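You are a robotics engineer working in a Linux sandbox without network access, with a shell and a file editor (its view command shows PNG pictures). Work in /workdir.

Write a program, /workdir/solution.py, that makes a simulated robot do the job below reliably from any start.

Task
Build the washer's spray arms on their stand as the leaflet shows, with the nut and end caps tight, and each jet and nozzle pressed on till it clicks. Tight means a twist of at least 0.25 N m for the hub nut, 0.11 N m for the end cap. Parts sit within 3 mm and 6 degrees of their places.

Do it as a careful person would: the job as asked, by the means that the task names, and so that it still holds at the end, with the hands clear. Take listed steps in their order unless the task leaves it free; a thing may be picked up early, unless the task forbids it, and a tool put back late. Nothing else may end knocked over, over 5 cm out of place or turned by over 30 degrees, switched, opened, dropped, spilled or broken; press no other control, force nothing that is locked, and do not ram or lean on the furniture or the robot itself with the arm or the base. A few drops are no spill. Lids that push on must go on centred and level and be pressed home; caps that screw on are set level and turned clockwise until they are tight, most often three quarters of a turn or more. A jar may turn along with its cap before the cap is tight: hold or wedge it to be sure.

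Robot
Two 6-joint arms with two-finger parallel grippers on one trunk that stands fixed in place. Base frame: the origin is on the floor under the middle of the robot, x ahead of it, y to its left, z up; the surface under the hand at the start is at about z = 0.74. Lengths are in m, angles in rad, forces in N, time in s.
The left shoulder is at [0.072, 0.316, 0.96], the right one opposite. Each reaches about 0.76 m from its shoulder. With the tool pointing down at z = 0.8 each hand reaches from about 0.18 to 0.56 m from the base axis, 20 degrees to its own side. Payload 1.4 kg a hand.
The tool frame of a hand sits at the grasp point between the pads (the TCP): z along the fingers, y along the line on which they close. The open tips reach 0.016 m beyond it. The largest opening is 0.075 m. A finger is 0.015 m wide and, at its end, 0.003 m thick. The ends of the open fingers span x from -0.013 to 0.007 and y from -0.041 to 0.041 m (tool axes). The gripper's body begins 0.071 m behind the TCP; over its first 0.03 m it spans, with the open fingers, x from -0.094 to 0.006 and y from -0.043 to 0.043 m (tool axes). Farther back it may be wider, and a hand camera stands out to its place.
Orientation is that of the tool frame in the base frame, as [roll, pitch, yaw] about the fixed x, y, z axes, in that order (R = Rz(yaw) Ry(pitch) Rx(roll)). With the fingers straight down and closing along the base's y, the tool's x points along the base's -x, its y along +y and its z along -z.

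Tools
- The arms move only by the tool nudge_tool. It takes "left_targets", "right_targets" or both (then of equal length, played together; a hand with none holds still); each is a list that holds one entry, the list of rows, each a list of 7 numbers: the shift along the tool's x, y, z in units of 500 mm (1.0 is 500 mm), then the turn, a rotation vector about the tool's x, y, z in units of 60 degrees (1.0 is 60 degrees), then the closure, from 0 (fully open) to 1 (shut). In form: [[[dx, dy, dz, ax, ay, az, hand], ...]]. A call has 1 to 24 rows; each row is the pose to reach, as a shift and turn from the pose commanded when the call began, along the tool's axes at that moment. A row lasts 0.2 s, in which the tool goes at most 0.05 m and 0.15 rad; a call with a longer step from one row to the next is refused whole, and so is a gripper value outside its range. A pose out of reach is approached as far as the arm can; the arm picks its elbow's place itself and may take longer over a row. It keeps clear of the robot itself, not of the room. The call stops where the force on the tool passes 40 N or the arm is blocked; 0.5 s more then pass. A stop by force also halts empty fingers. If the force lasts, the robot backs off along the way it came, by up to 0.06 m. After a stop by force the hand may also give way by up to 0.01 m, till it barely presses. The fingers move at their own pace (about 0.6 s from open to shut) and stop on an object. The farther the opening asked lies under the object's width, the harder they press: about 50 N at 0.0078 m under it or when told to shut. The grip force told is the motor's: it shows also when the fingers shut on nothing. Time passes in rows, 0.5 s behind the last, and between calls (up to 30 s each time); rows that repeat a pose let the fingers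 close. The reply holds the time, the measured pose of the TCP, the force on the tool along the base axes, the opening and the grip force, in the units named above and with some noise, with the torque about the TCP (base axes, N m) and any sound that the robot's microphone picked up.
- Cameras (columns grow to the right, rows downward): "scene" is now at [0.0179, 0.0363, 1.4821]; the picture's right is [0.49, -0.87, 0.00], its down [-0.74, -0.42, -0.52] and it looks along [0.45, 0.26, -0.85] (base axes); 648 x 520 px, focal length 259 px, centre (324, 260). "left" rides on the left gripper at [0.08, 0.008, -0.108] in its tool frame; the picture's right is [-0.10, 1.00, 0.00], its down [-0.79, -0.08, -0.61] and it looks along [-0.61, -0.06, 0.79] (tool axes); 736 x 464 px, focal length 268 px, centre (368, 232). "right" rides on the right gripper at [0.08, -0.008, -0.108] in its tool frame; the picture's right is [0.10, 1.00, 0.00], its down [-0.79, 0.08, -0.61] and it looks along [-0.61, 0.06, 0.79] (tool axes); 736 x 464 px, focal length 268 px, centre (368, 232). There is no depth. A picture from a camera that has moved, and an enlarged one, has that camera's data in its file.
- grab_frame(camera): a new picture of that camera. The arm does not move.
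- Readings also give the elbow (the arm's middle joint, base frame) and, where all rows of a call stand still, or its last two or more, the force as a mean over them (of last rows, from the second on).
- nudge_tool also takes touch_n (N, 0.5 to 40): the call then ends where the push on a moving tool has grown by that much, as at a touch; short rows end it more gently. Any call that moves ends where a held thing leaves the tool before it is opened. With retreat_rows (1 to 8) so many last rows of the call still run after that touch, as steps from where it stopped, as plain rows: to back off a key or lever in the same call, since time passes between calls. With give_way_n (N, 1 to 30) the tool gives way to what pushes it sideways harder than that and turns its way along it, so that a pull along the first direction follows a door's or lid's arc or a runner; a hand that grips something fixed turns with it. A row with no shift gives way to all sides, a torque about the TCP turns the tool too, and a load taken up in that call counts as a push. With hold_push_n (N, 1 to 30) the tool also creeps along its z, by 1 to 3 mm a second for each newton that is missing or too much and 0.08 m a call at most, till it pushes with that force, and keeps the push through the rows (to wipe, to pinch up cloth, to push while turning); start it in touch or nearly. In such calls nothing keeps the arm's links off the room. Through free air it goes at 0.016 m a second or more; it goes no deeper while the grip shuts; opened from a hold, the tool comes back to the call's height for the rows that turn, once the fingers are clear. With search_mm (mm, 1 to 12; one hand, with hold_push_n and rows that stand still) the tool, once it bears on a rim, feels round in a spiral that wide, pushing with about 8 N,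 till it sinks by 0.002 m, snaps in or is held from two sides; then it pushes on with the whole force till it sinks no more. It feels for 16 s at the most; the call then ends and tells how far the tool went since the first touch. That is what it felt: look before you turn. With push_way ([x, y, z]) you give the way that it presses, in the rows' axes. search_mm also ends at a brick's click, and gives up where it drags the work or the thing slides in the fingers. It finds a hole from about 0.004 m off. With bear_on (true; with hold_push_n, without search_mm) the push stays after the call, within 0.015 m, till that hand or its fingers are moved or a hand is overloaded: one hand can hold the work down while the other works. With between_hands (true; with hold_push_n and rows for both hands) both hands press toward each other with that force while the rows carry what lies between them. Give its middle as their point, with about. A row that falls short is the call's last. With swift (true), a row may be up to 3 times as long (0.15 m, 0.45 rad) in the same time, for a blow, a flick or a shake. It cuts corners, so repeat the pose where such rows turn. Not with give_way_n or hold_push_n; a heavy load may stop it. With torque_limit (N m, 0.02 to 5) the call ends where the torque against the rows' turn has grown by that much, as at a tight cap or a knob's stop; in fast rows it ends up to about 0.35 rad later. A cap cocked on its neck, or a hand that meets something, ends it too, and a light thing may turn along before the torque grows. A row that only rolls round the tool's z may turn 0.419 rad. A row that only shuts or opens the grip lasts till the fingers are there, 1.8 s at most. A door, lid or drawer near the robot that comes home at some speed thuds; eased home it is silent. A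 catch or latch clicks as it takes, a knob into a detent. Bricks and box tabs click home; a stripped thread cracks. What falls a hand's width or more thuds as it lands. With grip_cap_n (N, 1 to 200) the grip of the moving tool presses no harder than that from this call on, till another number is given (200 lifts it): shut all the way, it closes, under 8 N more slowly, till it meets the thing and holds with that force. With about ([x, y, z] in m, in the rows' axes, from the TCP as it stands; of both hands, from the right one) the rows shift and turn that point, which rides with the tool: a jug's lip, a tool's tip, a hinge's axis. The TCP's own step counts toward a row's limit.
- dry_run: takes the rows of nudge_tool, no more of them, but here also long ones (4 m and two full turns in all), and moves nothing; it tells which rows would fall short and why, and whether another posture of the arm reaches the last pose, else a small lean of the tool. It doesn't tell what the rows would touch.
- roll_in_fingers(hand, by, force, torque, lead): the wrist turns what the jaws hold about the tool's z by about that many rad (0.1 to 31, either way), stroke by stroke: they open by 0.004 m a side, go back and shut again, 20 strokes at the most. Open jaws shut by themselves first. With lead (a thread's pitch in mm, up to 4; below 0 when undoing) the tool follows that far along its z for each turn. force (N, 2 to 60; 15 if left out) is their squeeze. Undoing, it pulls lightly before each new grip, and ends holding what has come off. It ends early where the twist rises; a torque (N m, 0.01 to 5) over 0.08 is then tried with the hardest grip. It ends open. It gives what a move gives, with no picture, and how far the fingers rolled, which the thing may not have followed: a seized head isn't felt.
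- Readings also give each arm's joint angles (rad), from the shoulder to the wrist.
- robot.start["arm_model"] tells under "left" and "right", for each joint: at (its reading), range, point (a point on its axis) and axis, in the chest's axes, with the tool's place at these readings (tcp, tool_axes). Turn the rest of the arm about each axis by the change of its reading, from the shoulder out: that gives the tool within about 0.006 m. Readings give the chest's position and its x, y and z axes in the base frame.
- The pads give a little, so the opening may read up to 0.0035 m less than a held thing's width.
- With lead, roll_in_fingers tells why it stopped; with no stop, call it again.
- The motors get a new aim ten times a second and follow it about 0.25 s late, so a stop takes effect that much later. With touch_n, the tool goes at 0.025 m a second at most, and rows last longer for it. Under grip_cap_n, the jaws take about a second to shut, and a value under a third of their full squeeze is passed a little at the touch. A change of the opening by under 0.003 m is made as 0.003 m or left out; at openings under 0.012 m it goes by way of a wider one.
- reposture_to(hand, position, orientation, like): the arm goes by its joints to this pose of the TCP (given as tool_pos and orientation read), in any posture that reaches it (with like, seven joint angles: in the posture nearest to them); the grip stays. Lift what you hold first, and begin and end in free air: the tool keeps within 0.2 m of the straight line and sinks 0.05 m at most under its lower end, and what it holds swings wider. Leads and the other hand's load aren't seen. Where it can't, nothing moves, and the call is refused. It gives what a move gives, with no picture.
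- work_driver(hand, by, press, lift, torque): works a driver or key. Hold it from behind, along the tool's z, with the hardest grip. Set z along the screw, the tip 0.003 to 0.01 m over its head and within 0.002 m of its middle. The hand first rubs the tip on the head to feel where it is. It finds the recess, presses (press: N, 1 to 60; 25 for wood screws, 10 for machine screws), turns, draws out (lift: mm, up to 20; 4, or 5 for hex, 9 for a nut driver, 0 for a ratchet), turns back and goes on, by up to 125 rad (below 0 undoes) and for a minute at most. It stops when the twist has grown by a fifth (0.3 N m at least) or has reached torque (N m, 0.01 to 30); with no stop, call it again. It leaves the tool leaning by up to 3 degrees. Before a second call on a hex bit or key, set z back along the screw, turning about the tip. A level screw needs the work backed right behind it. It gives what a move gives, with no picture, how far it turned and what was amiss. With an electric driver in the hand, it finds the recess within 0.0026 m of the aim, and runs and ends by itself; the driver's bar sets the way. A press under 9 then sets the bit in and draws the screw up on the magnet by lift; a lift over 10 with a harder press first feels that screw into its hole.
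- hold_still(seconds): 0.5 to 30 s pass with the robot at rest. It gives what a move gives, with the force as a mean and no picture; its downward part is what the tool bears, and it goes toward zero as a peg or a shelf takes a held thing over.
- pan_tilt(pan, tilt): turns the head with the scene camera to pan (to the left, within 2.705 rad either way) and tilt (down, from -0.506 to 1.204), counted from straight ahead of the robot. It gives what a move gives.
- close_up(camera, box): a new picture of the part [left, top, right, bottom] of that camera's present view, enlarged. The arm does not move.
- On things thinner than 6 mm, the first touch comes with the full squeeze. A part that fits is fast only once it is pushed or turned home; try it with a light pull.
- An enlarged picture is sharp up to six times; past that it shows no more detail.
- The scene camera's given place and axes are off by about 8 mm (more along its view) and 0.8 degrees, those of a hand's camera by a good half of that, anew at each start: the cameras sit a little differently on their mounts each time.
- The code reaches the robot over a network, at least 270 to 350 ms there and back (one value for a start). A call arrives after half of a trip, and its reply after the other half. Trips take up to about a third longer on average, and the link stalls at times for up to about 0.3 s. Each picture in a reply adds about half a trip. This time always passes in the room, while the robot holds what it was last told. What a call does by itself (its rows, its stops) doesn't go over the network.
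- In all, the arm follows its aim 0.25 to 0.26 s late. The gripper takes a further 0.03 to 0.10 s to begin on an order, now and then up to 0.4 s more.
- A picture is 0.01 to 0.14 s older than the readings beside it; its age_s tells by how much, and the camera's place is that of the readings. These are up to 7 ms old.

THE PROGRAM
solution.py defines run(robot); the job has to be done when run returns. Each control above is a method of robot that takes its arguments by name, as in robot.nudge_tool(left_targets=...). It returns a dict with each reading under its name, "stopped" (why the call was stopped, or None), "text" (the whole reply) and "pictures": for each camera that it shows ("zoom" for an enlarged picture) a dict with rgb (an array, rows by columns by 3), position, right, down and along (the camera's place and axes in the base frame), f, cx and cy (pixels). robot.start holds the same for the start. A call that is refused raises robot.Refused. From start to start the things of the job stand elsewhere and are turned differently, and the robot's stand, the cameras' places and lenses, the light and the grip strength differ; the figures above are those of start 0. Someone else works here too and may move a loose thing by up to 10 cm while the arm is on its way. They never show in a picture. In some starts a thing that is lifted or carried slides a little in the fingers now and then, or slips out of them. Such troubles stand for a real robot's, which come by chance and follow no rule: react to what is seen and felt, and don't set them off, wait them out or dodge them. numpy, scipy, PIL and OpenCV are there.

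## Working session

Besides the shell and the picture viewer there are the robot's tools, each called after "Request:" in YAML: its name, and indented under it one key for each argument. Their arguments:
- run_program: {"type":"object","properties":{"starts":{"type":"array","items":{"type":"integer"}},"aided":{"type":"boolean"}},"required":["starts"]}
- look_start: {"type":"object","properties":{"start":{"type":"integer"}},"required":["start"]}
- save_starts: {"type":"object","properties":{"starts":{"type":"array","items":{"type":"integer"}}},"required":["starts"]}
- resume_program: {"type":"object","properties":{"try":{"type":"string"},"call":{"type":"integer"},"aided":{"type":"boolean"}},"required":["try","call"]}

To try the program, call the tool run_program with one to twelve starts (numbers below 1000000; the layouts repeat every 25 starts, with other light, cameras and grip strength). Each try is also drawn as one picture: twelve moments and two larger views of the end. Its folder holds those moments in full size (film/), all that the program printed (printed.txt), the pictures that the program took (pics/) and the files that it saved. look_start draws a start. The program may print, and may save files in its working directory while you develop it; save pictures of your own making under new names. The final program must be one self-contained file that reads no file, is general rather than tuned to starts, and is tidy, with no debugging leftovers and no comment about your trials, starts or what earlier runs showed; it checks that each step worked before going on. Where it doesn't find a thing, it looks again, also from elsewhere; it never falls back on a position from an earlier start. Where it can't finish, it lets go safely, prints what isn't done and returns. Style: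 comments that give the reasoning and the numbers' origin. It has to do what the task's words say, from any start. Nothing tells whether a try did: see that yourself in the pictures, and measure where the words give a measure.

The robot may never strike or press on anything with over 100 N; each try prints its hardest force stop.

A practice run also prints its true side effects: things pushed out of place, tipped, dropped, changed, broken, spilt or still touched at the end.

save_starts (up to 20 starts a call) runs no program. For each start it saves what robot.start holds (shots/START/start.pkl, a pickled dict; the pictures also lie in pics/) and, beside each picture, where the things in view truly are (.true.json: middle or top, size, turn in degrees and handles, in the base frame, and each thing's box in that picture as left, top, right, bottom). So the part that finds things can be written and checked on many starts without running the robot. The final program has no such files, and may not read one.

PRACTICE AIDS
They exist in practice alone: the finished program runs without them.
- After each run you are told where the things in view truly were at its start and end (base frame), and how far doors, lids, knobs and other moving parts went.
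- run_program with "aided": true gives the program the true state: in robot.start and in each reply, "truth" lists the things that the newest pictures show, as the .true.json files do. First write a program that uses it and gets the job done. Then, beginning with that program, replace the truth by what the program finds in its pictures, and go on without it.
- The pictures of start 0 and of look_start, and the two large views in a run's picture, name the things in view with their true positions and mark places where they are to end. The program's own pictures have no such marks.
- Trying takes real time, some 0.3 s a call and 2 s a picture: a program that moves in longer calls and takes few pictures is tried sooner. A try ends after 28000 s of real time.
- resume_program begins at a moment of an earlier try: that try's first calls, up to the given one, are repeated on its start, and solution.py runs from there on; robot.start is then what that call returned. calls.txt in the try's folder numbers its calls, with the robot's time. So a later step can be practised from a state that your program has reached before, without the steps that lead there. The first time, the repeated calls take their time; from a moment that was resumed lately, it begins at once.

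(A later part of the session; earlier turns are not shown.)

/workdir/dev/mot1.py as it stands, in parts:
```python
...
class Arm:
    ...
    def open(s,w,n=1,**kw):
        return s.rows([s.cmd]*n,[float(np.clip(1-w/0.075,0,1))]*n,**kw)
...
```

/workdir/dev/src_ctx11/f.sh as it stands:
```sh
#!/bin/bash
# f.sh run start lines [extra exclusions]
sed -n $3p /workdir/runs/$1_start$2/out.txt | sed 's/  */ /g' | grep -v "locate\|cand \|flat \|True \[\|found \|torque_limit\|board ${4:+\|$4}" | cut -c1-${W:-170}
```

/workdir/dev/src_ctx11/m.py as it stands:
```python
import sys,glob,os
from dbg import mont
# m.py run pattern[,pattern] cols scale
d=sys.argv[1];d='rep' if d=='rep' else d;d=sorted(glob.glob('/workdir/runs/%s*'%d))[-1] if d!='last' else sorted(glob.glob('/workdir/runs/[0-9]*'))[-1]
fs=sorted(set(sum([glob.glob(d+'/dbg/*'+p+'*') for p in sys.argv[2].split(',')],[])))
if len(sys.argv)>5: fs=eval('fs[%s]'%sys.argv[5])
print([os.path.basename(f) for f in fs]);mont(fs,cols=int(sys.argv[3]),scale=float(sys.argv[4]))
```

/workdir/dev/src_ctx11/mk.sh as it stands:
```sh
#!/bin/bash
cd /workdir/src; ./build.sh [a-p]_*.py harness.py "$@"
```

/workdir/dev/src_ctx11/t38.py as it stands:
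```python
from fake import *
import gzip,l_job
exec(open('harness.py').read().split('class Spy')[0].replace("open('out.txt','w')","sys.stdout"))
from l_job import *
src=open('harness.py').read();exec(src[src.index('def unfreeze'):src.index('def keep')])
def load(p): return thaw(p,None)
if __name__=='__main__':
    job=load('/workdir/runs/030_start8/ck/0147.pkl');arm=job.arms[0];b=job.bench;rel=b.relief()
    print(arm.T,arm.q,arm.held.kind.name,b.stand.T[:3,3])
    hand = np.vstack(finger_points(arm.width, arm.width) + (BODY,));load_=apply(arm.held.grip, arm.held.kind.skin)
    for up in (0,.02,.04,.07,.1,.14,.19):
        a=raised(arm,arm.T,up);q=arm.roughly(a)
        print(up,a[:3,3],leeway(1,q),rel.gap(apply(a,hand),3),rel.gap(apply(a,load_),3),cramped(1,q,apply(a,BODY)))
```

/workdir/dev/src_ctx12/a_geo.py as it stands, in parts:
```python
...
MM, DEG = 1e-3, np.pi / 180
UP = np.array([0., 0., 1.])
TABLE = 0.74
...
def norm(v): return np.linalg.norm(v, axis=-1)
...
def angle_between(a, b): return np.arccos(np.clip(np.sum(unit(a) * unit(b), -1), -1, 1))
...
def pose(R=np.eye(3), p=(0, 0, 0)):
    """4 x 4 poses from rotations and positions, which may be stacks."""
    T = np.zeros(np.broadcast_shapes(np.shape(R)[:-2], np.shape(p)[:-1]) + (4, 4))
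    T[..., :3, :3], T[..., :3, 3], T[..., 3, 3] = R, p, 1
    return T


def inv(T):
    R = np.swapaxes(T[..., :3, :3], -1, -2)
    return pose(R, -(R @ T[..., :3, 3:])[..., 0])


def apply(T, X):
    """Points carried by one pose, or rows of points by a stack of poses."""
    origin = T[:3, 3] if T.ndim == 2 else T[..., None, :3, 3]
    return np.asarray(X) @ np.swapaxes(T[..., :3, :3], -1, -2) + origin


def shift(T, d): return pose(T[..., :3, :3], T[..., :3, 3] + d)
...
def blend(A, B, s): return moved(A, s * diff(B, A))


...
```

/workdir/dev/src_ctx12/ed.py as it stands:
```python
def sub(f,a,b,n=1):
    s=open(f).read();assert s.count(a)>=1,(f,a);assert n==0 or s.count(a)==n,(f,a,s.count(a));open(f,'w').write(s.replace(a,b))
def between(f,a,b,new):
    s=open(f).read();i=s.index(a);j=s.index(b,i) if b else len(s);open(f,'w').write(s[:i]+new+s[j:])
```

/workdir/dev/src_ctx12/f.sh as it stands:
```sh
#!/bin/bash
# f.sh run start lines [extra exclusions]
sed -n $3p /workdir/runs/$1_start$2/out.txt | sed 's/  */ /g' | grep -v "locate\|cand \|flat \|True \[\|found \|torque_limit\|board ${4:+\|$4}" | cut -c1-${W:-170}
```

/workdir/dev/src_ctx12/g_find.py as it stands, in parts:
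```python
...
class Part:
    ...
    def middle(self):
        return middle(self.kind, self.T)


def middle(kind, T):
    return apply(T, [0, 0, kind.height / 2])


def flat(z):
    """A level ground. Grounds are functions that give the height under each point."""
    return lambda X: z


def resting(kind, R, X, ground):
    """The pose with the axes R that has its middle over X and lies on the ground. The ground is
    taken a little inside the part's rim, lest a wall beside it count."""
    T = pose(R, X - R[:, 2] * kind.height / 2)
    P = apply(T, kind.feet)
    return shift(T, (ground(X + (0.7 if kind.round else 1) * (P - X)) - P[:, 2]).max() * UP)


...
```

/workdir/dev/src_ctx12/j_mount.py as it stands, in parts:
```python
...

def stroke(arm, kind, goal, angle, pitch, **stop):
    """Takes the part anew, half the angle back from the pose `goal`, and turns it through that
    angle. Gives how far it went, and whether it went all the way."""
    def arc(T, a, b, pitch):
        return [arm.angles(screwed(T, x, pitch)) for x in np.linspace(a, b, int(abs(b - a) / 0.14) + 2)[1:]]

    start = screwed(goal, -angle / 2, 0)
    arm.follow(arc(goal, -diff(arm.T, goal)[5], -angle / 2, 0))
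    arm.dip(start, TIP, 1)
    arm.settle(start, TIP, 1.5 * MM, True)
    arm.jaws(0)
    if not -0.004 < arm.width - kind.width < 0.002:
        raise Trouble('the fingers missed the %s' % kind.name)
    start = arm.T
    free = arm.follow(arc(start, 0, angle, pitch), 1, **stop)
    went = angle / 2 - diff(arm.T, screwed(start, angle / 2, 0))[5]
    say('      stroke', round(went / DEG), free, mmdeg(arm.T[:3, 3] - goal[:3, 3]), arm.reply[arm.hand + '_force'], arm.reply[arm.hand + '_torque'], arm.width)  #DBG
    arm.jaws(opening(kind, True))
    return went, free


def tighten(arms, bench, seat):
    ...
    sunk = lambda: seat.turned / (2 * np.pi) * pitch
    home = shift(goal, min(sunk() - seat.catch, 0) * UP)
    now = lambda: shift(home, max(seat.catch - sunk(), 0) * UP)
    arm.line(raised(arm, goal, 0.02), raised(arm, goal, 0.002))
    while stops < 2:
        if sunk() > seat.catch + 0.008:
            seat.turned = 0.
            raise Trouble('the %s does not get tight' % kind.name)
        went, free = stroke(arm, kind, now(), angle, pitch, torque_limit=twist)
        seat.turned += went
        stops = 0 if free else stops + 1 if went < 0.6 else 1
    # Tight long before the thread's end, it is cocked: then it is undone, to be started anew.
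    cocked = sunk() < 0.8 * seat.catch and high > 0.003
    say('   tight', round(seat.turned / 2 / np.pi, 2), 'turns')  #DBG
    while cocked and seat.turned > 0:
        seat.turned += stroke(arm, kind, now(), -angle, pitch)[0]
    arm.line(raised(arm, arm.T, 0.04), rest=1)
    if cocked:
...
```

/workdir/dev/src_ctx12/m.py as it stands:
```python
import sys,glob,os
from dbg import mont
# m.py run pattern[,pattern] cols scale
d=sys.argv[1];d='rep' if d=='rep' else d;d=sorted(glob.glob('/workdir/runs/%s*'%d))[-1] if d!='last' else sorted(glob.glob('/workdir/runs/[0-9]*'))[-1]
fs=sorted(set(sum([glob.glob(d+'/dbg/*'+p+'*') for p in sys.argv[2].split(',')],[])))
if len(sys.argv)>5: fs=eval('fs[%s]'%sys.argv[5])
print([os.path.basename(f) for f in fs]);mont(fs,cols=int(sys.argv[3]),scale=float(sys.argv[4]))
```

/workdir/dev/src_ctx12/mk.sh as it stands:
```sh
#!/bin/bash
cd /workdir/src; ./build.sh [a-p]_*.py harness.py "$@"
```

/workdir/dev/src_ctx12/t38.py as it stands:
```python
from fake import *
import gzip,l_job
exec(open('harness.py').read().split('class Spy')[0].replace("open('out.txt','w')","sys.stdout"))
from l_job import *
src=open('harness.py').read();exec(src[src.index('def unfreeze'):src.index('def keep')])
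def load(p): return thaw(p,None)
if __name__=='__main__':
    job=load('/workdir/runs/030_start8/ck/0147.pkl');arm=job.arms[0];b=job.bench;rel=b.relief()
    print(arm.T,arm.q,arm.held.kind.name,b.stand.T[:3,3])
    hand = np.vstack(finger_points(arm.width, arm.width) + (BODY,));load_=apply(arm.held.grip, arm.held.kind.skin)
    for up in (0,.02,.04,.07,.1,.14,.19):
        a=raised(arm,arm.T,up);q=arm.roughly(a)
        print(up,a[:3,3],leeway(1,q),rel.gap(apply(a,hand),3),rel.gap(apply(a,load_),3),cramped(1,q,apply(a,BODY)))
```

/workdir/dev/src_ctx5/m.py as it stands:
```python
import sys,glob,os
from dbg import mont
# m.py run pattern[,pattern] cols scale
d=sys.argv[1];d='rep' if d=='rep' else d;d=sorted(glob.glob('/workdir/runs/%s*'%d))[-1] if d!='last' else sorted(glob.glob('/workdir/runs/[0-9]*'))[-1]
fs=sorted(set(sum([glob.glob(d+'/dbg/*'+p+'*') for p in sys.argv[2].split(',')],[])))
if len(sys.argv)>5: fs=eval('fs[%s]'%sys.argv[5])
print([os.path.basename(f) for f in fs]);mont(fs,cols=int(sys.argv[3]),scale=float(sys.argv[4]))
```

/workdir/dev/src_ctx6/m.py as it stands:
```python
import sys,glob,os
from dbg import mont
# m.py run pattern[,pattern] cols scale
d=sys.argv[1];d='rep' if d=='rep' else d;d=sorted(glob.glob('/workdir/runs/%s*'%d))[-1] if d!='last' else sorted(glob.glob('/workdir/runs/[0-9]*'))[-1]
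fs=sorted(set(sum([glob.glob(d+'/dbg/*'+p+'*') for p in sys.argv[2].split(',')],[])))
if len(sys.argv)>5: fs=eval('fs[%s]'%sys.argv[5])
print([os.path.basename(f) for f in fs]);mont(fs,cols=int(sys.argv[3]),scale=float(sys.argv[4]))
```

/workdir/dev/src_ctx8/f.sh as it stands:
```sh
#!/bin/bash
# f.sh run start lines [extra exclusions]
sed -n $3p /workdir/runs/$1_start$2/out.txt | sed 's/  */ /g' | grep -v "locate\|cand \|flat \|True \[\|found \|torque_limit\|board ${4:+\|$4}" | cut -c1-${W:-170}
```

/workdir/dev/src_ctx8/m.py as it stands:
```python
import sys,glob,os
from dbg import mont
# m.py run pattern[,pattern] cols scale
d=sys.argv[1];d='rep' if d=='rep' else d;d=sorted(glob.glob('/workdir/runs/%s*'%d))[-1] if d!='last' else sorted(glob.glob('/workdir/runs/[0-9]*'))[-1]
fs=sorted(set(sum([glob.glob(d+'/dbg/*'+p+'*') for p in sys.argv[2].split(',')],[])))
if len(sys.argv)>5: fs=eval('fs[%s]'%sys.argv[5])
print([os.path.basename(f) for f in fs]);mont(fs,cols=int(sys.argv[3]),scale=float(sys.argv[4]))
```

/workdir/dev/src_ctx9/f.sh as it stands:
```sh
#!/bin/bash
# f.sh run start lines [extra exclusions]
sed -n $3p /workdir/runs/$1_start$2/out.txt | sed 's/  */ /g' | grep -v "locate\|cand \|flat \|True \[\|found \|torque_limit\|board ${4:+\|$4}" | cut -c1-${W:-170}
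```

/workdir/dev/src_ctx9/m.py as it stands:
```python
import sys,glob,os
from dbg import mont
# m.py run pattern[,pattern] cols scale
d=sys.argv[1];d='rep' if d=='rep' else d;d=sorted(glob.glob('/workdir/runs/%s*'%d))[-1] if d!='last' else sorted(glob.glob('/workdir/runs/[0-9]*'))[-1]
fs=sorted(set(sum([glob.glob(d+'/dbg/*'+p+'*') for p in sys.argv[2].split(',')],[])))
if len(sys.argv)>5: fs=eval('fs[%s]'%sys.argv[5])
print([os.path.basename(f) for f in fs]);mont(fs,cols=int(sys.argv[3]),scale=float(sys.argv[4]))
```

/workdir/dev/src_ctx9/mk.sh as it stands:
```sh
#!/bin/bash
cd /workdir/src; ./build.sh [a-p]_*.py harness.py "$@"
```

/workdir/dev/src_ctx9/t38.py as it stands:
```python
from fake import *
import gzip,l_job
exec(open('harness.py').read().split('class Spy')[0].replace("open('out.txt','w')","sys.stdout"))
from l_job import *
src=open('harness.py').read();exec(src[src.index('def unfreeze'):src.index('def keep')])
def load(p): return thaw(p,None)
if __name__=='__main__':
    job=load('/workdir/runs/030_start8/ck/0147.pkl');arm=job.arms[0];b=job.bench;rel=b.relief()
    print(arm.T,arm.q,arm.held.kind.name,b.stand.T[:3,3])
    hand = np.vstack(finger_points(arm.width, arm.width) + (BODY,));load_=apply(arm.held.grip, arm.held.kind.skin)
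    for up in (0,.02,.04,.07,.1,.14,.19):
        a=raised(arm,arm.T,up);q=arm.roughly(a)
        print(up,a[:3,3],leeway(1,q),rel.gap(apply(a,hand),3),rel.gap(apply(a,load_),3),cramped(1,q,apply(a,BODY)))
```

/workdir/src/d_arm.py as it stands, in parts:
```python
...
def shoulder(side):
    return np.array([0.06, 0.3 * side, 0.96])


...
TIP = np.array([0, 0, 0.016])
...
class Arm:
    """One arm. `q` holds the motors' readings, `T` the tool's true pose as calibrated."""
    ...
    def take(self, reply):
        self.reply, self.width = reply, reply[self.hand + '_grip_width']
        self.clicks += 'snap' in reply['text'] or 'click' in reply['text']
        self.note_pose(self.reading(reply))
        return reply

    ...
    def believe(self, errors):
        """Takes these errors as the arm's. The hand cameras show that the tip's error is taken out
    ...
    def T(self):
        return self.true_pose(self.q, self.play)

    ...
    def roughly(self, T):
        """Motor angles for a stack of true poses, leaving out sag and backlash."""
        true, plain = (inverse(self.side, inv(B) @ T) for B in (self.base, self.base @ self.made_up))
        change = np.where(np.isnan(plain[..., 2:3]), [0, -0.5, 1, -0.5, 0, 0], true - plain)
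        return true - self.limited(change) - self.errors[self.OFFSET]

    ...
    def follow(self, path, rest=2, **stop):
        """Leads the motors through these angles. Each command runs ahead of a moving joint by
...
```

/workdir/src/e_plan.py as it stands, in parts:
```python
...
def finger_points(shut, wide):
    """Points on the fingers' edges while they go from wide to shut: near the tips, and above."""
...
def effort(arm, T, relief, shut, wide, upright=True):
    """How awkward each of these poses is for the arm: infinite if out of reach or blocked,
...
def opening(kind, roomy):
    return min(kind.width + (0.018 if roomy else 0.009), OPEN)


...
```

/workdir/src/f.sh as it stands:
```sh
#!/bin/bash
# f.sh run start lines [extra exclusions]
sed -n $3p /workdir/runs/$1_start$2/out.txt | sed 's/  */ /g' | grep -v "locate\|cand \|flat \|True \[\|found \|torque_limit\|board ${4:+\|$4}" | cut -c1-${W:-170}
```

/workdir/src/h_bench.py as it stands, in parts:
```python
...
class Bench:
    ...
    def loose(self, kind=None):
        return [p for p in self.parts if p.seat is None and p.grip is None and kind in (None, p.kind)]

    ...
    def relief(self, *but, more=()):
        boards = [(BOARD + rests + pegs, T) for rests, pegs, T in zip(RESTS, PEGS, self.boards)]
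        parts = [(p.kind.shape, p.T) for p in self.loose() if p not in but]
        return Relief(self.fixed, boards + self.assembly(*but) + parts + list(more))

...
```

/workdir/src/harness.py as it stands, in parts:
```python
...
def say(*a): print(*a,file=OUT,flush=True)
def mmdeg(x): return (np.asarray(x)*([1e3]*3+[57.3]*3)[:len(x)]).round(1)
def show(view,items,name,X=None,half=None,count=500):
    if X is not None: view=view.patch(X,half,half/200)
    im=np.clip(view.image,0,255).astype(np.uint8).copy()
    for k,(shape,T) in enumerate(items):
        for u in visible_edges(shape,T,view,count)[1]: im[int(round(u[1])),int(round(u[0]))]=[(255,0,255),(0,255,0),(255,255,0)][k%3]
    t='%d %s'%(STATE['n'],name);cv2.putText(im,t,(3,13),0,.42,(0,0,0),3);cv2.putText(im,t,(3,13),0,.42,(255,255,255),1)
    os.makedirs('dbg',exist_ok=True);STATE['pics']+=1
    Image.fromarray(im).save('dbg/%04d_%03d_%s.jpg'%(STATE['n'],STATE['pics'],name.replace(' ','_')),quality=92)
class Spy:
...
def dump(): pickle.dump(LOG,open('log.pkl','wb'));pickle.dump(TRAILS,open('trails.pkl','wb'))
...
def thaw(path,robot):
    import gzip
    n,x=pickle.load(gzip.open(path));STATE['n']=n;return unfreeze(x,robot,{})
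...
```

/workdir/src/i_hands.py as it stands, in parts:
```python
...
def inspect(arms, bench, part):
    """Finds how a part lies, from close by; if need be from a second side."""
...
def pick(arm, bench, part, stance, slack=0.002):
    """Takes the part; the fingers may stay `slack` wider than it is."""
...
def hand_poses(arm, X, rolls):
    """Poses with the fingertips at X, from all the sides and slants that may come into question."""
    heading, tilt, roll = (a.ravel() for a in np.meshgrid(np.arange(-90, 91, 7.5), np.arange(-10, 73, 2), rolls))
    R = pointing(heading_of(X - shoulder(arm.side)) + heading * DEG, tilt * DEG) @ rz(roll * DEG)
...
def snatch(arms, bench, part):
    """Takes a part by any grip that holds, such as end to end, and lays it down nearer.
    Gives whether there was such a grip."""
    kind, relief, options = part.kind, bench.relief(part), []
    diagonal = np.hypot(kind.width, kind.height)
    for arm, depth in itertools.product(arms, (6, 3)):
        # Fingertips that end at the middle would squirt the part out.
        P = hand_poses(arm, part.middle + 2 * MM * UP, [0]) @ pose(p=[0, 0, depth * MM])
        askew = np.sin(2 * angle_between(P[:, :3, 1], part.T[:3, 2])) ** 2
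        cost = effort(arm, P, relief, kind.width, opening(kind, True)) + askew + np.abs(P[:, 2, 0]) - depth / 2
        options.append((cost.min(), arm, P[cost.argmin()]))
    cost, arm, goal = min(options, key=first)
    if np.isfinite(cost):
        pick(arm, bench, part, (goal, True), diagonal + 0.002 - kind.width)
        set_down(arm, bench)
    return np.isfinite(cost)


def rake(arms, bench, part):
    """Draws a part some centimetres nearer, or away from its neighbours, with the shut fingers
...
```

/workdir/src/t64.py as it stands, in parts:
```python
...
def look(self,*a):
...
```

View /workdir/pics/a.png

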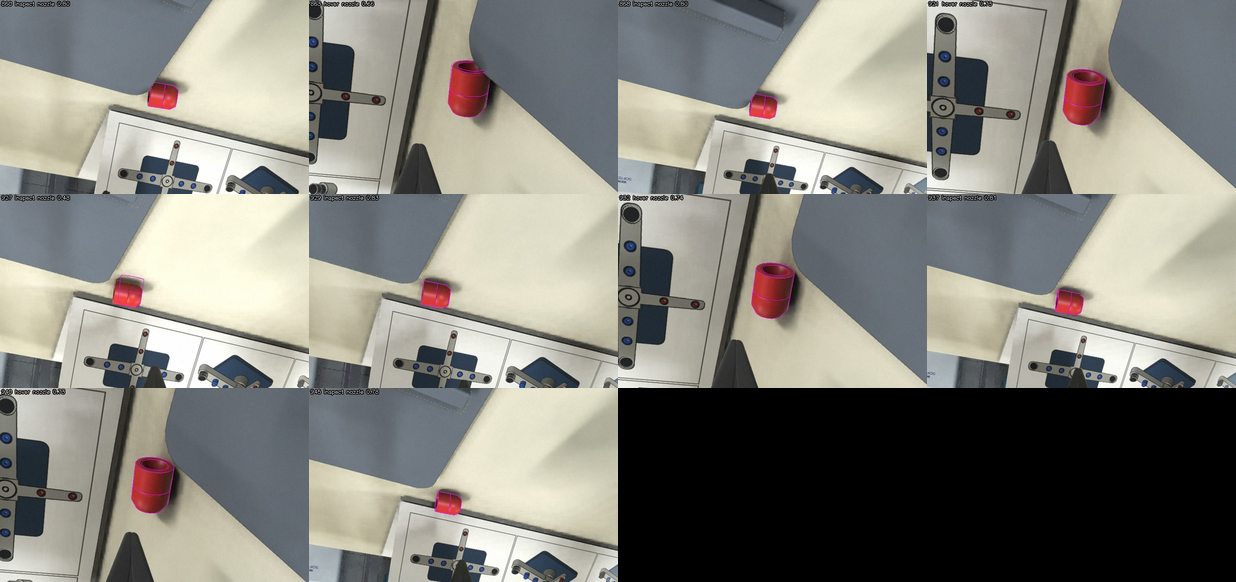

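```bash
cd /workdir/src; ls /workdir/runs/037_start29/ck | tr '\n' ' '; cat > y_e15.py <<'EOF'
from l_job import *
RESUME='/workdir/runs/037_start29/ck/0858.pkl'
def run(robot):
    robot=Spy(robot);job=thaw(RESUME,robot)
    for a in job.arms: a.believe(a.errors);a.take(robot.start)
    arms,bench=job.arms,job.bench;part=bench.loose()[0]
    inspect(arms,bench,part)
    say('part',part.middle,part.T[:3,2],apply(inv(bench.boards[1]),part.middle))
    line=Arm.line
    def slow(self,*goals,step=0.015,rest=2):
        if step!=0.005: return line(self,*goals,step=step,rest=rest)
        X=part.middle
        def pic(k):
            low=apply(self.T,finger_points(0,0)[0]);low=low[low[:,2].argsort()[:2]].mean(0)
            say(k,'tip',mmdeg(apply(self.T,TIP)-X),'low',mmdeg(low-X),self.reply['right_force'],(self.q/DEG).round())
            show(self.look(X,0.09),[(part.kind.shape,part.T)],'rake%d'%k)
        pic(0);line(self,goals[0],step=step);pic(1)
        for k in range(1,7): line(self,blend(goals[0],goals[1],k/8),step=step);pic(k+1)
    Arm.line=slow
    try: rake(arms,bench,part)
    except Exception: say(traceback.format_exc())
    dump()
EOF
./mk.sh y_e15.py
```

```text
0072.pkl 0130.pkl 0178.pkl 0213.pkl 0244.pkl 0296.pkl 0328.pkl 0458.pkl 0525.pkl 0612.pkl 0640.pkl 0691.pkl 0721.pkl 0754.pkl 0791.pkl 0827.pkl 0858.pkl 0905.pkl 0945.pkl 1066.pkl 1078.pkl 1090.pkl 1102.pkl 1114.pkl 
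```

Request:
resume_program:
  try: "037_start29"
  call: 858
  aided: true

```text
start 29: the program ran to its end; ended at 1880 s after 22 calls; force stops 0; side effects: none; picture: runs/038_start29/film.png
truly, at the start (base frame, m): arm stand middle [0.537, 0.11, 0.802], turned 27.0 degrees; bearing ring middle [0.712, 0.448, 0.752], turned -75.0 degrees; wash arm middle [0.491, 0.304, 0.767], turned 0.0 degrees; arm spacer middle [0.683, -0.279, 0.757], turned -114.0 degrees; rinse arm middle [0.545, -0.12, 0.768], turned 0.0 degrees; thrust washer middle [0.505, -0.25, 0.76], turned -90.0 degrees; hub nut middle [0.345, -0.274, 0.75], turned -2.0 degrees; end cap middle [0.41, 0.47, 0.757], turned -90.0 degrees; end cap middle [0.475, 0.47, 0.757], turned -90.0 degrees; wash jet middle [0.399, 0.386, 0.757], turned 112.0 degrees; wash jet middle [0.47, 0.405, 0.757], turned -90.0 degrees; wash jet middle [0.477, 0.367, 0.757], turned 124.0 degrees; wash jet middle [0.59, 0.502, 0.757], turned 93.0 degrees; rinse nozzle middle [0.445, -0.049, 0.749], turned 141.0 degrees; rinse nozzle middle [0.49, -0.19, 0.757], turned 47.0 degrees; rinse nozzle middle [0.544, -0.197, 0.757], turned -78.0 degrees
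truly, at the end (base frame, m): arm stand middle [0.366, 0.119, 0.802], turned 44.0 degrees; bearing ring middle [0.365, 0.12, 0.784], turned 116.0 degrees; wash arm middle [0.366, 0.119, 0.804], turned -139.0 degrees; arm spacer middle [0.366, 0.118, 0.818], turned -70.0 degrees; rinse arm middle [0.366, 0.119, 0.838], turned 132.0 degrees; thrust washer middle [0.366, 0.119, 0.843], turned -48.0 degrees; hub nut middle [0.366, 0.119, 0.855], turned -96.0 degrees; end cap middle [0.252, 0.019, 0.818], turned -166.0 degrees; end cap middle [0.48, 0.219, 0.818], turned 176.0 degrees; wash jet middle [0.292, 0.054, 0.818], turned -15.0 degrees; wash jet middle [0.405, 0.153, 0.818], turned -23.0 degrees; wash jet middle [0.327, 0.085, 0.818], turned -55.0 degrees; wash jet middle [0.44, 0.183, 0.818], turned 86.0 degrees; rinse nozzle middle [0.444, 0.03, 0.851], turned -129.0 degrees; rinse nozzle middle [0.407, 0.072, 0.851], turned 77.0 degrees; rinse nozzle middle [0.325, 0.165, 0.851], turned -35.0 degrees
```

```bash
cd /workdir/src; W=200 ./f.sh 038 29 '1,$'; python m.py 038_start29 rake 4 0.42
```

```text
 inspect nozzle 0.8 [-1.8 4.6 -1.7] [-0.3078 0.9499 0.0546] ground 0.7384
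part [ 0.7162 -0.0733 0.7475] [-0.3083 0.9513 0. ] [0.1674 0.1214 0.0075]
 rake -0.7 right [-49.9 3. 0. ] tilt 54 [ 0.1956 -0.9807 -0. ]
 hover nozzle 0.66 [-1.5 -5. 0.8 0.3 0. -2.5]
 other way round 0.39
 settled [ 0.5 0.8 0. 0.3 0.2 -0.1] high 10.8
0 tip [11.2 -0. 20.7] low [ 8.9 3.1 18.3] [-11.8, -5.2, 3.9] [ 25. 76. 53. -2. 11. -81.]
1 tip [ 9. -0.4 6.3] low [ 8. -4.2 3.9] [-12.7, -5.6, 4.7] [ 25. 78. 52. -2. 11. -80.]
2 tip [ 4. -2.1 8. ] low [ 3. -5.8 5.5] [14.2, 4.9, -5.1] [ 26. 76. 56. -5. 12. -81.]
3 tip [ 0.3 -1.5 8.4] low [-0.7 -5.3 5.9] [11.0, 4.0, -4.5] [ 26. 75. 58. -7. 13. -80.]
4 tip [-10.8 2.3 3.4] low [-11.8 -1.5 0.9] [11.1, 5.9, -6.1] [ 27. 73. 62. -7. 12. -80.]
5 tip [-17. 1.6 2.2] low [-19.4 4.7 -0.2] [12.5, 5.1, -5.1] [ 27. 72. 64. -9. 13. -80.]
6 tip [-23.2 1.3 5.2] low [-24.2 -2.4 2.7] [7.8, 3.9, -5.4] [ 27. 70. 68. -10. 13. -79.]
7 tip [-30.6 2.3 2.9] low [-33. 5.4 0.5] [9.2, 3.6, -6.1] [ 28. 69. 70. -11. 13. -79.]
 raked [-39.3 2.3 -6.8 -0.2 0.3 0.1]
['0865_005_rake0.jpg', '0867_006_rake1.jpg', '0869_007_rake2.jpg', '0871_008_rake3.jpg', '0873_009_rake4.jpg', '0875_010_rake5.jpg', '0877_011_rake6.jpg', '0879_012_rake7.jpg']
```

View /workdir/pics/a.png

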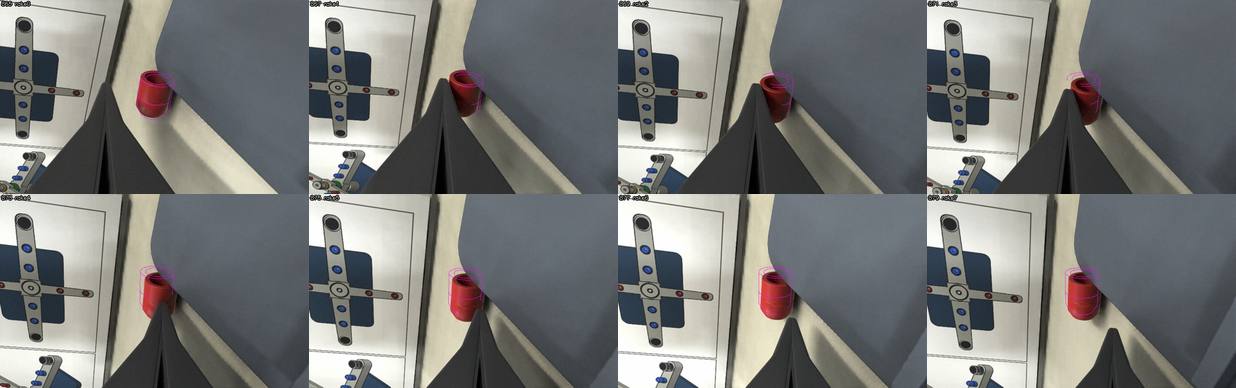

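```bash
cd /workdir/runs; grep -l " rake " */out.txt | tr '\n' ' '; echo; for d in $(grep -l " rake " 0[23]*/out.txt | grep -v "037_start29\|038"); do echo "== $d"; grep -B2 -A9 " rake " $d | grep "inspect\| rake\|plan\|SETB" | sed 's/  */ /g' | cut -c1-120 | head -14; done; ls -d *_start4
```

```text
030_start13/out.txt 033_start13/out.txt 033_start4/out.txt 035_start15/out.txt 037_start29/out.txt 037_start39/out.txt 038_start29/out.txt 
== 030_start13/out.txt
 inspect spacer 0.96 [-4.5 0.3 -1.2] [-0.0114 0.0061 0.9999] ground 0.7465
 rake -0.6 right [-47.2 16.4 0. ] tilt 54 [ 0.4485 0.8938 -0. ]
 raked [-48. 18.1 -9.2 0.1 -0. 0.1]
 inspect spacer 0.96 [ 34. -12.4 -7.2] [-0.0075 0.0043 1. ] ground 0.7442
 rake -0.7 right [-47.3 16.1 0. ] tilt 54 [ 0.4435 0.8963 -0. ]
 raked [-47.7 15.9 -8.8 -0. 0.1 -0.1]
 inspect spacer 0.54 [ 23.4 -14. 5.9] [ 0.2701 -0.4229 0.865 ] ground 0.7464
SETBACK the spacer is not where it was [('fill', 2292), ('fetch', 2232), ('inspect', 1479)]
== 033_start13/out.txt
 inspect nozzle 0.83 [ 2.3 3.1 -2.4] [ 0.0151 -0.001 -0.9999] ground 0.7375
 rake -0.7 right [-44.2 23.4 0. ] tilt 62 [ 0.5791 0.8153 -0. ]
 raked [-43.3 25. -5.3 -0.2 -0.1 -0. ]
 inspect nozzle 0.47 [-23. 10.9 -0.5] [ 0.8762 -0.4817 -0.0152] ground 0.7401
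SETBACK the nozzle is not where it was [('fill', 2407), ('fetch', 2345), ('inspect', 1543)]
 inspect nozzle 0.78 [ 1.9 -3. -1.5] [ 0.0193 -0.009 -0.9998] ground 0.7384
 rake 0.1 right [-48. -14.1 0. ] tilt 62 [ 0.0969 0.9953 -0. ]
 raked [-45.6 -12.9 -5.4 -0.4 -0.2 0.1]
 inspect nozzle 0.59 [-19.1 -2.9 3.9] [ 0.8353 -0.5494 -0.0212] ground 0.744
SETBACK the nozzle is not where it was [('fill', 2407), ('fetch', 2345), ('inspect', 1543)]
== 033_start4/out.txt
 inspect nozzle 0.74 [ 7.2 -2.2 -6.2] [ 0.2924 -0.9549 -0.0522] ground 0.7376
 rake 0.5 right [-45. 21.7 0. ] tilt 54 [ 0.195 -0.9808 -0. ]
SETBACK the nozzle has been moved [('fill', 2407), ('fetch', 2349), ('get_at', 2333), ('rake', 1707), ('approach', 1587)
 inspect nozzle 0.79 [ 1.3 -0.3 -2.7] [-0.2546 0.9666 0.0308] ground 0.737
 rake -0.7 right [-49.9 2.7 0. ] tilt 54 [ 0.2013 -0.9795 -0. ]
 raked [-51.2 -0.8 -13.5 0. 0.8 -0.3]
 inspect nozzle 0.61 [11. -8.7 13.2] [-0.4047 0.045 -0.9133] ground 0.7478
SETBACK the nozzle is not where it was [('fill', 2407), ('fetch', 2345), ('inspect', 1543)]
== 035_start15/out.txt
 inspect spacer 0.97 [2.1 0.8 0.7] [-0.0134 0.0006 0.9999] ground 0.7404
 rake 1.3 right [-47.6 15.2 0. ] tilt 68 [ 0.1903 0.9817 -0. ]
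 raked [-44.2 13.4 1. 0.1 -1.7 -0.3]
 inspect spacer 0.97 [-16.2 6.8 1.4] [-0.0165 0.0012 0.9999] ground 0.7424
== 037_start39/out.txt
 inspect spacer 0.97 [-0.8 2.5 1.2] [-0.0142 0.0042 0.9999] ground 0.7409
 rake 1.4 right [-35. -35.7 0. ] tilt 62 [ 0.0949 0.9955 -0. ]
 raked [-33.9 -33.2 -4.4 0.1 -0.7 0.3]
 inspect spacer 0.97 [-1.2 0.5 1.5] [-0.0167 0.0073 0.9998] ground 0.7412
 rake 0.7 right [-35.9 -34.8 0. ] tilt 62 [-0.0115 0.9999 -0. ]
 raked [-35.2 -33.2 -4.6 0.2 -0.6 0.1]
 inspect spacer 0.97 [-4.3 -0.8 2.4] [-0.0174 0.0103 0.9998] ground 0.7419
 plan spacer 8.7 right tilts [50, 50] roomy 1 1 to (array([ 0.32, -0.04, 0.74]), array([0., 0., 1.]))
024_start4
031_start4
033_start4
```

```bash
cd /workdir/src; cat > t68.py <<'EOF'
from t38 import *
job=load('/workdir/runs/037_start29/ck/0858.pkl');b=job.bench
for a in job.arms: a.believe(a.errors)
part=b.loose()[0];arm=job.arms[1];kind=part.kind
R=np.c_[[0,0,-1.],np.cross([-.308,.951,0],[0,0,-1.]),[-.308,.951,0]]
print(apply(inv(b.boards[1]),[.7162,-.0733,.7475]))
for X in ([.7162,-.0733],[.731,-.068],[.70,-.06]):
  part.T=resting(kind,R,np.array([*X,.75]),flat(TABLE));rel=b.relief(part)
  print(X,norm((part.middle-shoulder(-1))[:2]))
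  for up in (2,5,8):
    for roll in (-60,-45,-30,-15,0,15,30,45,60):
        P=hand_poses(arm,part.middle+up*MM*UP,[roll])@pose(p=[0,0,3*MM])
        c=effort(arm,P,rel,kind.height,kind.height+.008,upright=False);k=np.isfinite(c)
        if k.any():
            i=np.argmin(c+2*np.sin(2*angle_between(P[:,:3,1],part.T[:3,2]))**2);print(up,roll,k.sum(),round(c[i],1),'tilt',round(angle_between(P[i,:3,2],-UP)/DEG),'askew',round(angle_between(P[i,:3,1],part.T[:3,2])/DEG),'y_z',P[i,2,1].round(2),(arm.roughly(P[i])/DEG).round())
EOF
python t68.py
```

```text
[0.1658 0.1217 0.0075]
[0.7162, -0.0733] 0.6942559542416614
2 -15 2 2.6 tilt 52 askew 28 y_z -0.2 [ 18.  80.  39.  11. -13. -24.]
5 -60 3 1.5 tilt 46 askew 61 y_z -0.62 [ 23.  83.  32.  20.   3. -56.]
5 -45 16 0.7 tilt 50 askew 51 y_z -0.54 [ 21.  78.  44.  10.  -4. -48.]
5 -30 20 0.7 tilt 52 askew 27 y_z -0.39 [ 23.  81.  38.  11.   9. -22.]
5 -15 16 1.2 tilt 54 askew 12 y_z -0.21 [22. 79. 43.  6.  9. -8.]
8 -60 44 0.6 tilt 52 askew 61 y_z -0.68 [ 23.  76.  50.   4.   4. -56.]
8 -45 45 0.3 tilt 56 askew 42 y_z -0.59 [ 24.  77.  49.  -0.  11. -37.]
8 -30 27 0.5 tilt 54 askew 27 y_z -0.4 [ 23.  78.  44.   6.  10. -22.]
8 -15 17 1.2 tilt 54 askew 12 y_z -0.21 [22. 78. 44.  6.  9. -8.]
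8 0 18 1.0 tilt 56 askew 1 y_z 0.0 [20. 75. 51. -1.  1.  1.]
8 30 6 2.3 tilt 52 askew 52 y_z 0.39 [23. 83. 31. 21. 27. 54.]
8 45 6 2.0 tilt 60 askew 75 y_z 0.61 [27. 85. 34. 18. 44. 80.]
8 60 7 2.2 tilt 46 askew 82 y_z 0.62 [22. 82. 32. 26. 23. 85.]
[0.731, -0.068] 0.7099753516848315
5 15 1 4.5 tilt 54 askew 19 y_z 0.21 [20. 85. 30. 13.  7. 21.]
8 0 1 4.0 tilt 56 askew 14 y_z 0.0 [23. 86. 28. 13. 16. 12.]
8 15 1 3.4 tilt 54 askew 19 y_z 0.21 [20. 84. 31. 13.  7. 21.]
8 30 1 3.6 tilt 56 askew 29 y_z 0.41 [17. 81. 40.  4. -1. 30.]
[0.7, -0.06] 0.6835202996254024
2 -15 24 0.5 tilt 50 askew 12 y_z -0.2 [24. 78. 41. 12.  8. -7.]
2 0 27 0.4 tilt 50 askew 3 y_z 0.0 [21. 77. 44. 10.  1.  1.]
2 15 24 0.8 tilt 50 askew 25 y_z 0.2 [23. 78. 43. 13. 13. 27.]
5 -60 17 0.7 tilt 46 askew 84 y_z -0.62 [ 19.  77.  45.  19. -22. -83.]
5 -45 34 0.4 tilt 50 askew 69 y_z -0.54 [ 18.  76.  47.  13. -24. -67.]
5 -30 35 0.4 tilt 52 askew 27 y_z -0.39 [ 25.  76.  47.   7.   9. -22.]
5 -15 31 0.5 tilt 50 askew 12 y_z -0.2 [24. 78. 41. 13.  8. -7.]
5 0 27 0.3 tilt 52 askew 3 y_z 0.0 [21. 75. 49.  5.  1.  1.]
5 15 32 0.5 tilt 50 askew 11 y_z 0.2 [18. 78. 42. 12. -7. 10.]
5 30 44 0.6 tilt 52 askew 33 y_z 0.39 [20. 74. 53.  3.  6. 35.]
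5 45 34 0.5 tilt 52 askew 71 y_z 0.56 [26. 79. 41. 19. 33. 76.]
5 60 17 0.5 tilt 46 askew 80 y_z 0.62 [23. 77. 43. 20. 23. 85.]
8 -60 92 0.7 tilt 52 askew 88 y_z -0.68 [ 16.  75.  51.  12. -32. -88.]
8 -45 74 0.9 tilt 56 askew 79 y_z -0.59 [ 14.  80.  40.  18. -40. -79.]
8 -30 44 0.4 tilt 54 askew 25 y_z -0.4 [ 26.  77.  45.   7.  17. -16.]
8 -15 34 0.4 tilt 52 askew 13 y_z -0.2 [24. 76. 47.  7.  9. -7.]
8 0 36 0.3 tilt 52 askew 3 y_z 0.0 [21. 75. 49.  6.  1.  1.]
8 15 36 0.4 tilt 52 askew 12 y_z 0.2 [18. 75. 48.  7. -7. 10.]
8 30 50 0.3 tilt 52 askew 25 y_z 0.39 [17. 76. 48.  6. -8. 24.]
8 45 83 0.4 tilt 60 askew 74 y_z 0.61 [29. 80. 44. 13. 44. 80.]
8 60 111 0.4 tilt 50 askew 85 y_z 0.66 [26. 77. 45. 19. 31. 92.]
```

```bash
cd /workdir/src; cat > /tmp/e.py <<'EOF'
from ed import *
between('i_hands.py','    for arm, depth in itertools.product(arms, (6, 3)):','    cost, arm, goal = min(options, key=first)\n    if np.isfinite(cost):','''    for arm, depth, high in itertools.product(arms, (6, 3), (2, 5, 8)):
        # Fingertips that end at the middle would squirt the part out; their lower corners have to get down to it.
        P = hand_poses(arm, part.middle + high * MM * UP, [-15, 0, 15]) @ pose(p=[0, 0, depth * MM])
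        corners = apply(P, [TIP])[:, 0, 2] - 7 * MM * np.abs(P[:, 2, 0]) + kind.width / 2 * np.abs(P[:, 2, 1])
        askew = np.sin(2 * angle_between(P[:, :3, 1], part.T[:3, 2])) ** 2
        cost = effort(arm, P, relief, kind.width, opening(kind, True)) + 2 * askew + np.abs(P[:, 2, 0]) - depth / 2 + high / 4
        cost[corners > part.middle[2] + 1.5 * MM] = np.inf
        options.append((cost.min(), arm, P[cost.argmin()]))
''')
sub('i_hands.py','''    if np.isfinite(cost):
        pick(arm, bench, part, (goal, True), diagonal''','''    say('   snatch', round(cost, 1), arm.hand, 'tilt', round(angle_between(goal[:3, 2], -UP) / DEG), 'askew', round(angle_between(goal[:3, 1], part.T[:3, 2]) / DEG), goal[2, 1].round(2), mmdeg(apply(goal, TIP) - part.middle))  #DBG
    if np.isfinite(cost):
        pick(arm, bench, part, (goal, True), diagonal''')
sub('j_mount.py','''def stroke(arm, kind, goal, angle, pitch, **stop):
    """Takes the part anew, half the angle back from the pose `goal`, and turns it through that
    angle. Gives how far it went, and whether it went all the way."""''','''def stroke(arm, kind, goal, angle, pitch, push=0., **stop):
    """Takes the part anew, half the angle back from the pose `goal`, and turns it through that
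    angle, aiming lower by `push`. Gives how far it went, and whether it went all the way."""''')
sub('j_mount.py','''    start = arm.T
    free = arm.follow(arc(start''','''    start = shift(arm.T, -push * UP)
    free = arm.follow(arc(start''')
sub('j_mount.py','''        went, free = stroke(arm, kind, now(), angle, pitch, torque_limit=twist)
''','''        # A rolling hand strays up or down by some millimetres; till the thread holds, it must not lift the part.
        went, free = stroke(arm, kind, now(), angle, pitch, 5 * MM * (seat.turned < 5), torque_limit=twist)
''')
EOF
PYTHONPATH=. python /tmp/e.py
cat > t69.py <<'EOF'
from t38 import *
import i_hands,time
job=load('/workdir/runs/037_start29/ck/0858.pkl');b=job.bench
for a in job.arms: a.believe(a.errors)
part=b.loose()[0];arm=job.arms[1];kind=part.kind
i_hands.pick=i_hands.set_down=lambda *a:None
R=np.c_[[0,0,-1.],np.cross([-.308,.951,0],[0,0,-1.]),[-.308,.951,0]]
for X in ([.7162,-.0733],[.7162,-.076],[.72,-.0733],[.725,-.07],[.731,-.068],[.70,-.06]):
  part.T=resting(kind,R,np.array([*X,.75]),flat(TABLE));t=time.time();snatch(job.arms,b,part);print(time.time()-t)
EOF
python t69.py; grep -n "SETBACK\|--- seat" /workdir/runs/037_start6/out.txt | cut -c1-160
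```

```text
   snatch 1.0 right tilt 54 askew 1 0.0 [4.6 1.6 4.5]
0.13489937782287598
   snatch 0.9 right tilt 54 askew 1 0.0 [4.6 1.6 4.5]
0.14027810096740723
   snatch 1.2 right tilt 54 askew 6 0.0 [4.8 1.  4.5]
0.1318073272705078
   snatch 2.4 right tilt 54 askew 6 0.0 [4.8 1.  1.5]
0.1315627098083496
   snatch 5.8 right tilt 56 askew 14 0.0 [2.5 0.2 6.3]
0.11708259582519531
   snatch -0.5 right tilt 50 askew 3 0.0 [4.3 1.6 1.1]
0.15148425102233887
235:---- seat 0 bearing ring
242:SETBACK the bearing ring is not where it was [('fill', 2489), ('fetch', 2428), ('inspect', 1573)]
372:---- seat 1 wash arm
397:---- seat 2 spacer
443:---- seat 3 rinse arm
471:---- seat 4 thrust washer
502:---- seat 5 hub nut
570:---- seat 6 end cap
623:---- seat 7 end cap
678:---- seat 8 jet
707:---- seat 9 jet
738:---- seat 10 jet
747:SETBACK the jet has been moved [('fill', 2489), ('fetch', 2435), ('pick', 1642), ('approach', 1629)]
805:---- seat 11 jet
814:SETBACK the jet has been moved [('fill', 2489), ('fetch', 2435), ('pick', 1642), ('approach', 1629)]
848:SETBACK the jet has been moved [('fill', 2489), ('fetch', 2435), ('pick', 1642), ('approach', 1629)]
888:SETBACK the jet has been moved [('fill', 2489), ('fetch', 2435), ('pick', 1642), ('approach', 1629)]
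985:---- seat 12 nozzle
1014:---- seat 13 nozzle
1046:---- seat 14 nozzle
1074:---- seat 15 nozzle
```

```bash
cd /workdir/src; W=170 ./f.sh 037 6 '235,243;738' 2>/dev/null; for r in 235,243 738,748 805,815 838,849 878,889 910,940; do W=170 ./f.sh 037 6 $r "settle\|dip\|truth\|checkp"; echo; done; ls /workdir/runs/037_start6/dbg | grep "jet" | grep "hover\|inspect" | tr '\n' ' '
```

```text
---- seat 0 bearing ring
 inspect bearing ring 0.26 [ 12.7 -18.9 7.5] [-0.4601 0.3748 0.8049] ground 0.7415
 inspect bearing ring 0.45 [-34.3 22.3 0.4] [-0.1141 0.4148 0.9027] ground 0.7382
SETBACK the bearing ring is not where it was [('fill', 2489), ('fetch', 2428), ('inspect', 1573)]

---- seat 10 jet
 inspect jet 0.71 [0.2 1.2 0.5] [-0.713 0.6091 0.3472] ground 0.7396
 plan jet 6.2 left tilts [36, 35] roomy 1 1 to None
 hover jet 0.5 [-0.4 -0.4 -0.6 -0.2 0.1 -0.3]
 other way round 0.52
SETBACK the jet has been moved [('fill', 2489), ('fetch', 2435), ('pick', 1642), ('approach', 1629)]

---- seat 11 jet
 inspect jet 0.69 [ 1.2 0.4 -0.6] [-0.7102 0.6201 0.3333] ground 0.7395
 plan jet 6.3 left tilts [37, 35] roomy 1 1 to None
 hover jet 0.52 [-1.7 -0.9 -0.7 -0.1 0. -0.2]
 other way round 0.51
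SETBACK the jet has been moved [('fill', 2489), ('fetch', 2435), ('pick', 1642), ('approach', 1629)]

 inspect jet 0.71 [-0.9 -0.8 -1.4] [ 0.792 -0.4937 -0.359 ] ground 0.7397
 plan jet 13.2 left tilts [14, 25] roomy 0 1 to (array([0.4064, 0.0064, 0.7495]), array([-0.7071, -0.7071, 0. ]))
 hover jet 0.49 [-0.2 -1.2 -0.2 -0.4 0.1 -1.1]
 other way round 0.47
SETBACK the jet has been moved [('fill', 2489), ('fetch', 2435), ('pick', 1642), ('approach', 1629)]

 inspect jet 0.68 [-0.2 0.3 -0.2] [-0.7133 0.6172 0.3322] ground 0.7387
 plan jet 8.5 left tilts [26, 45] roomy 1 1 to (array([0.34, 0.08, 0.74]), array([0., 0., 1.]))
 hover jet 0.45 [ 0.3 -0.1 -1.1 -0.6 -0.4 -0.5]
 other way round 0.46
SETBACK the jet has been moved [('fill', 2489), ('fetch', 2435), ('pick', 1642), ('approach', 1629)]

 inspect jet 0.7 [ 0.2 -0.1 0.1] [ 0.7113 -0.6035 -0.3605] ground 0.7412
 plan jet 14.2 left tilts [14, 35] roomy 1 1 to (array([0.4064, 0.0064, 0.7495]), array([-0.7071, -0.7071, 0. ]))
 hover jet 0.59 [ 0.9 -2. -0.1 -0.7 -0.3 -0.8]
 other way round 0.58
 shut 0.0168 56.6 [-0.8 1.3 0.5 -0.4 -0.9 -1.5]
 grip jet 0.8 0.64 change [-0. -0.2 2.2 1. -0.8 -1.3] middle [ 4. -0.4 16.5] width 0.0168
 grip jet 0.71 0.61 change [ 0.2 -0.1 0.1 0. -0. -0. ] middle [ 4.2 -0.5 16.6] width 0.0168
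 put [-4.8 0.1 2.3 0.3 0.9 -0.1]
 inspect jet 0.94 [ 0.4 -2.6 0.7] [-0.7367 0.6762 -0.0027] ground 0.7407
 plan jet 8.5 right tilts [35, 50] roomy 1 1 to (array([0.4 , 0.14, 0.74]), array([0., 0., 1.]))

0569_203_inspect_jet_0.93.jpg 0572_205_hover_jet_0.89.jpg 0601_219_inspect_jet_0.91.jpg 0604_221_hover_jet_0.92.jpg 0635_235_inspect_jet_0.71.jpg 0638_237_hover_jet_0.50.jpg 0652_240_inspect_jet_0.92.jpg 0655_242_hover_jet_0.90.jpg 0683_256_inspect_jet_0.69.jpg 0686_258_hover_jet_0.52.jpg 0700_261_inspect_jet_0.71.jpg 0703_263_hover_jet_0.49.jpg 0717_266_inspect_jet_0.68.jpg 0720_268_hover_jet_0.45.jpg 0734_271_inspect_jet_0.70.jpg 0737_273_hover_jet_0.59.jpg 0754_279_inspect_jet_0.94.jpg 0760_281_hover_jet_0.94.jpg 0782_287_inspect_jet_0.95.jpg 0785_289_hover_jet_0.94.jpg 
```

```bash
cd /workdir/src; python m.py 037_start6 '0635_235,0638_237,0683_256,0686_258,0703_263,0720_268,0734_271,0737_273' 4 0.45; cd ../runs/037_start6;  cat > /tmp/q.py <<'EOF'
import pickle
L=pickle.load(open('log.pkl','rb'))
last=None
for n,name,kw,r in L:
    if r.get('truth'):
        c=[(t['centre'],t['tilt'],t['yaw']) for t in r['truth'] if ('jet' in t['name'] and t['centre'][0]<.06) or 'ring' in t['name'] and n<160]
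        if c and c!=last: print(n,name,c);last=c
EOF
python /tmp/q.py | head -20
```

```text
['0635_235_inspect_jet_0.71.jpg', '0638_237_hover_jet_0.50.jpg', '0683_256_inspect_jet_0.69.jpg', '0686_258_hover_jet_0.52.jpg', '0703_263_hover_jet_0.49.jpg', '0720_268_hover_jet_0.45.jpg', '0734_271_inspect_jet_0.70.jpg', '0737_273_hover_jet_0.59.jpg']
1 reposture_to [([0.18, 0.854, 0.752], 17, -86.0), ([0.02, 0.541, 0.751], 123, 55.0)]
70 grab_frame [([0.18, 0.854, 0.752], 17, -86.0)]
76 grab_frame [([0.18, 0.854, 0.752], 17, -86.0), ([0.02, 0.541, 0.751], 123, 55.0)]
97 nudge_tool [([0.144, 0.894, 0.744], 0, -85.0), ([0.02, 0.541, 0.751], 123, 55.0)]
122 nudge_tool [([0.143, 0.895, 0.745], 0, -85.0), ([0.02, 0.541, 0.751], 123, 55.0)]
123 nudge_tool [([0.143, 0.891, 0.775], 1, -85.0), ([0.02, 0.541, 0.751], 123, 55.0)]
125 nudge_tool [([0.389, 0.433, 0.903], 1, -176.0), ([0.02, 0.541, 0.751], 123, 55.0)]
126 nudge_tool [([0.389, 0.433, 0.887], 0, -177.0), ([0.02, 0.541, 0.751], 123, 55.0)]
130 nudge_tool [([0.388, 0.434, 0.853], 0, -176.0), ([0.02, 0.541, 0.751], 123, 55.0)]
131 nudge_tool [([0.389, 0.436, 0.853], 2, -180.0), ([0.02, 0.541, 0.751], 123, 55.0)]
134 nudge_tool [([0.386, 0.433, 0.838], 1, -180.0), ([0.02, 0.541, 0.751], 123, 55.0)]
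136 nudge_tool [([0.387, 0.435, 0.785], 0, -176.0), ([0.02, 0.541, 0.751], 123, 55.0)]
138 nudge_tool [([0.387, 0.435, 0.784], 0, -176.0), ([0.02, 0.541, 0.751], 123, 55.0)]
160 close_up [([0.02, 0.541, 0.751], 123, 55.0)]
742 nudge_tool [([0.022, 0.542, 0.75], 92, 131.0)]
743 nudge_tool [([0.023, 0.54, 0.788], 92, 132.0)]
```

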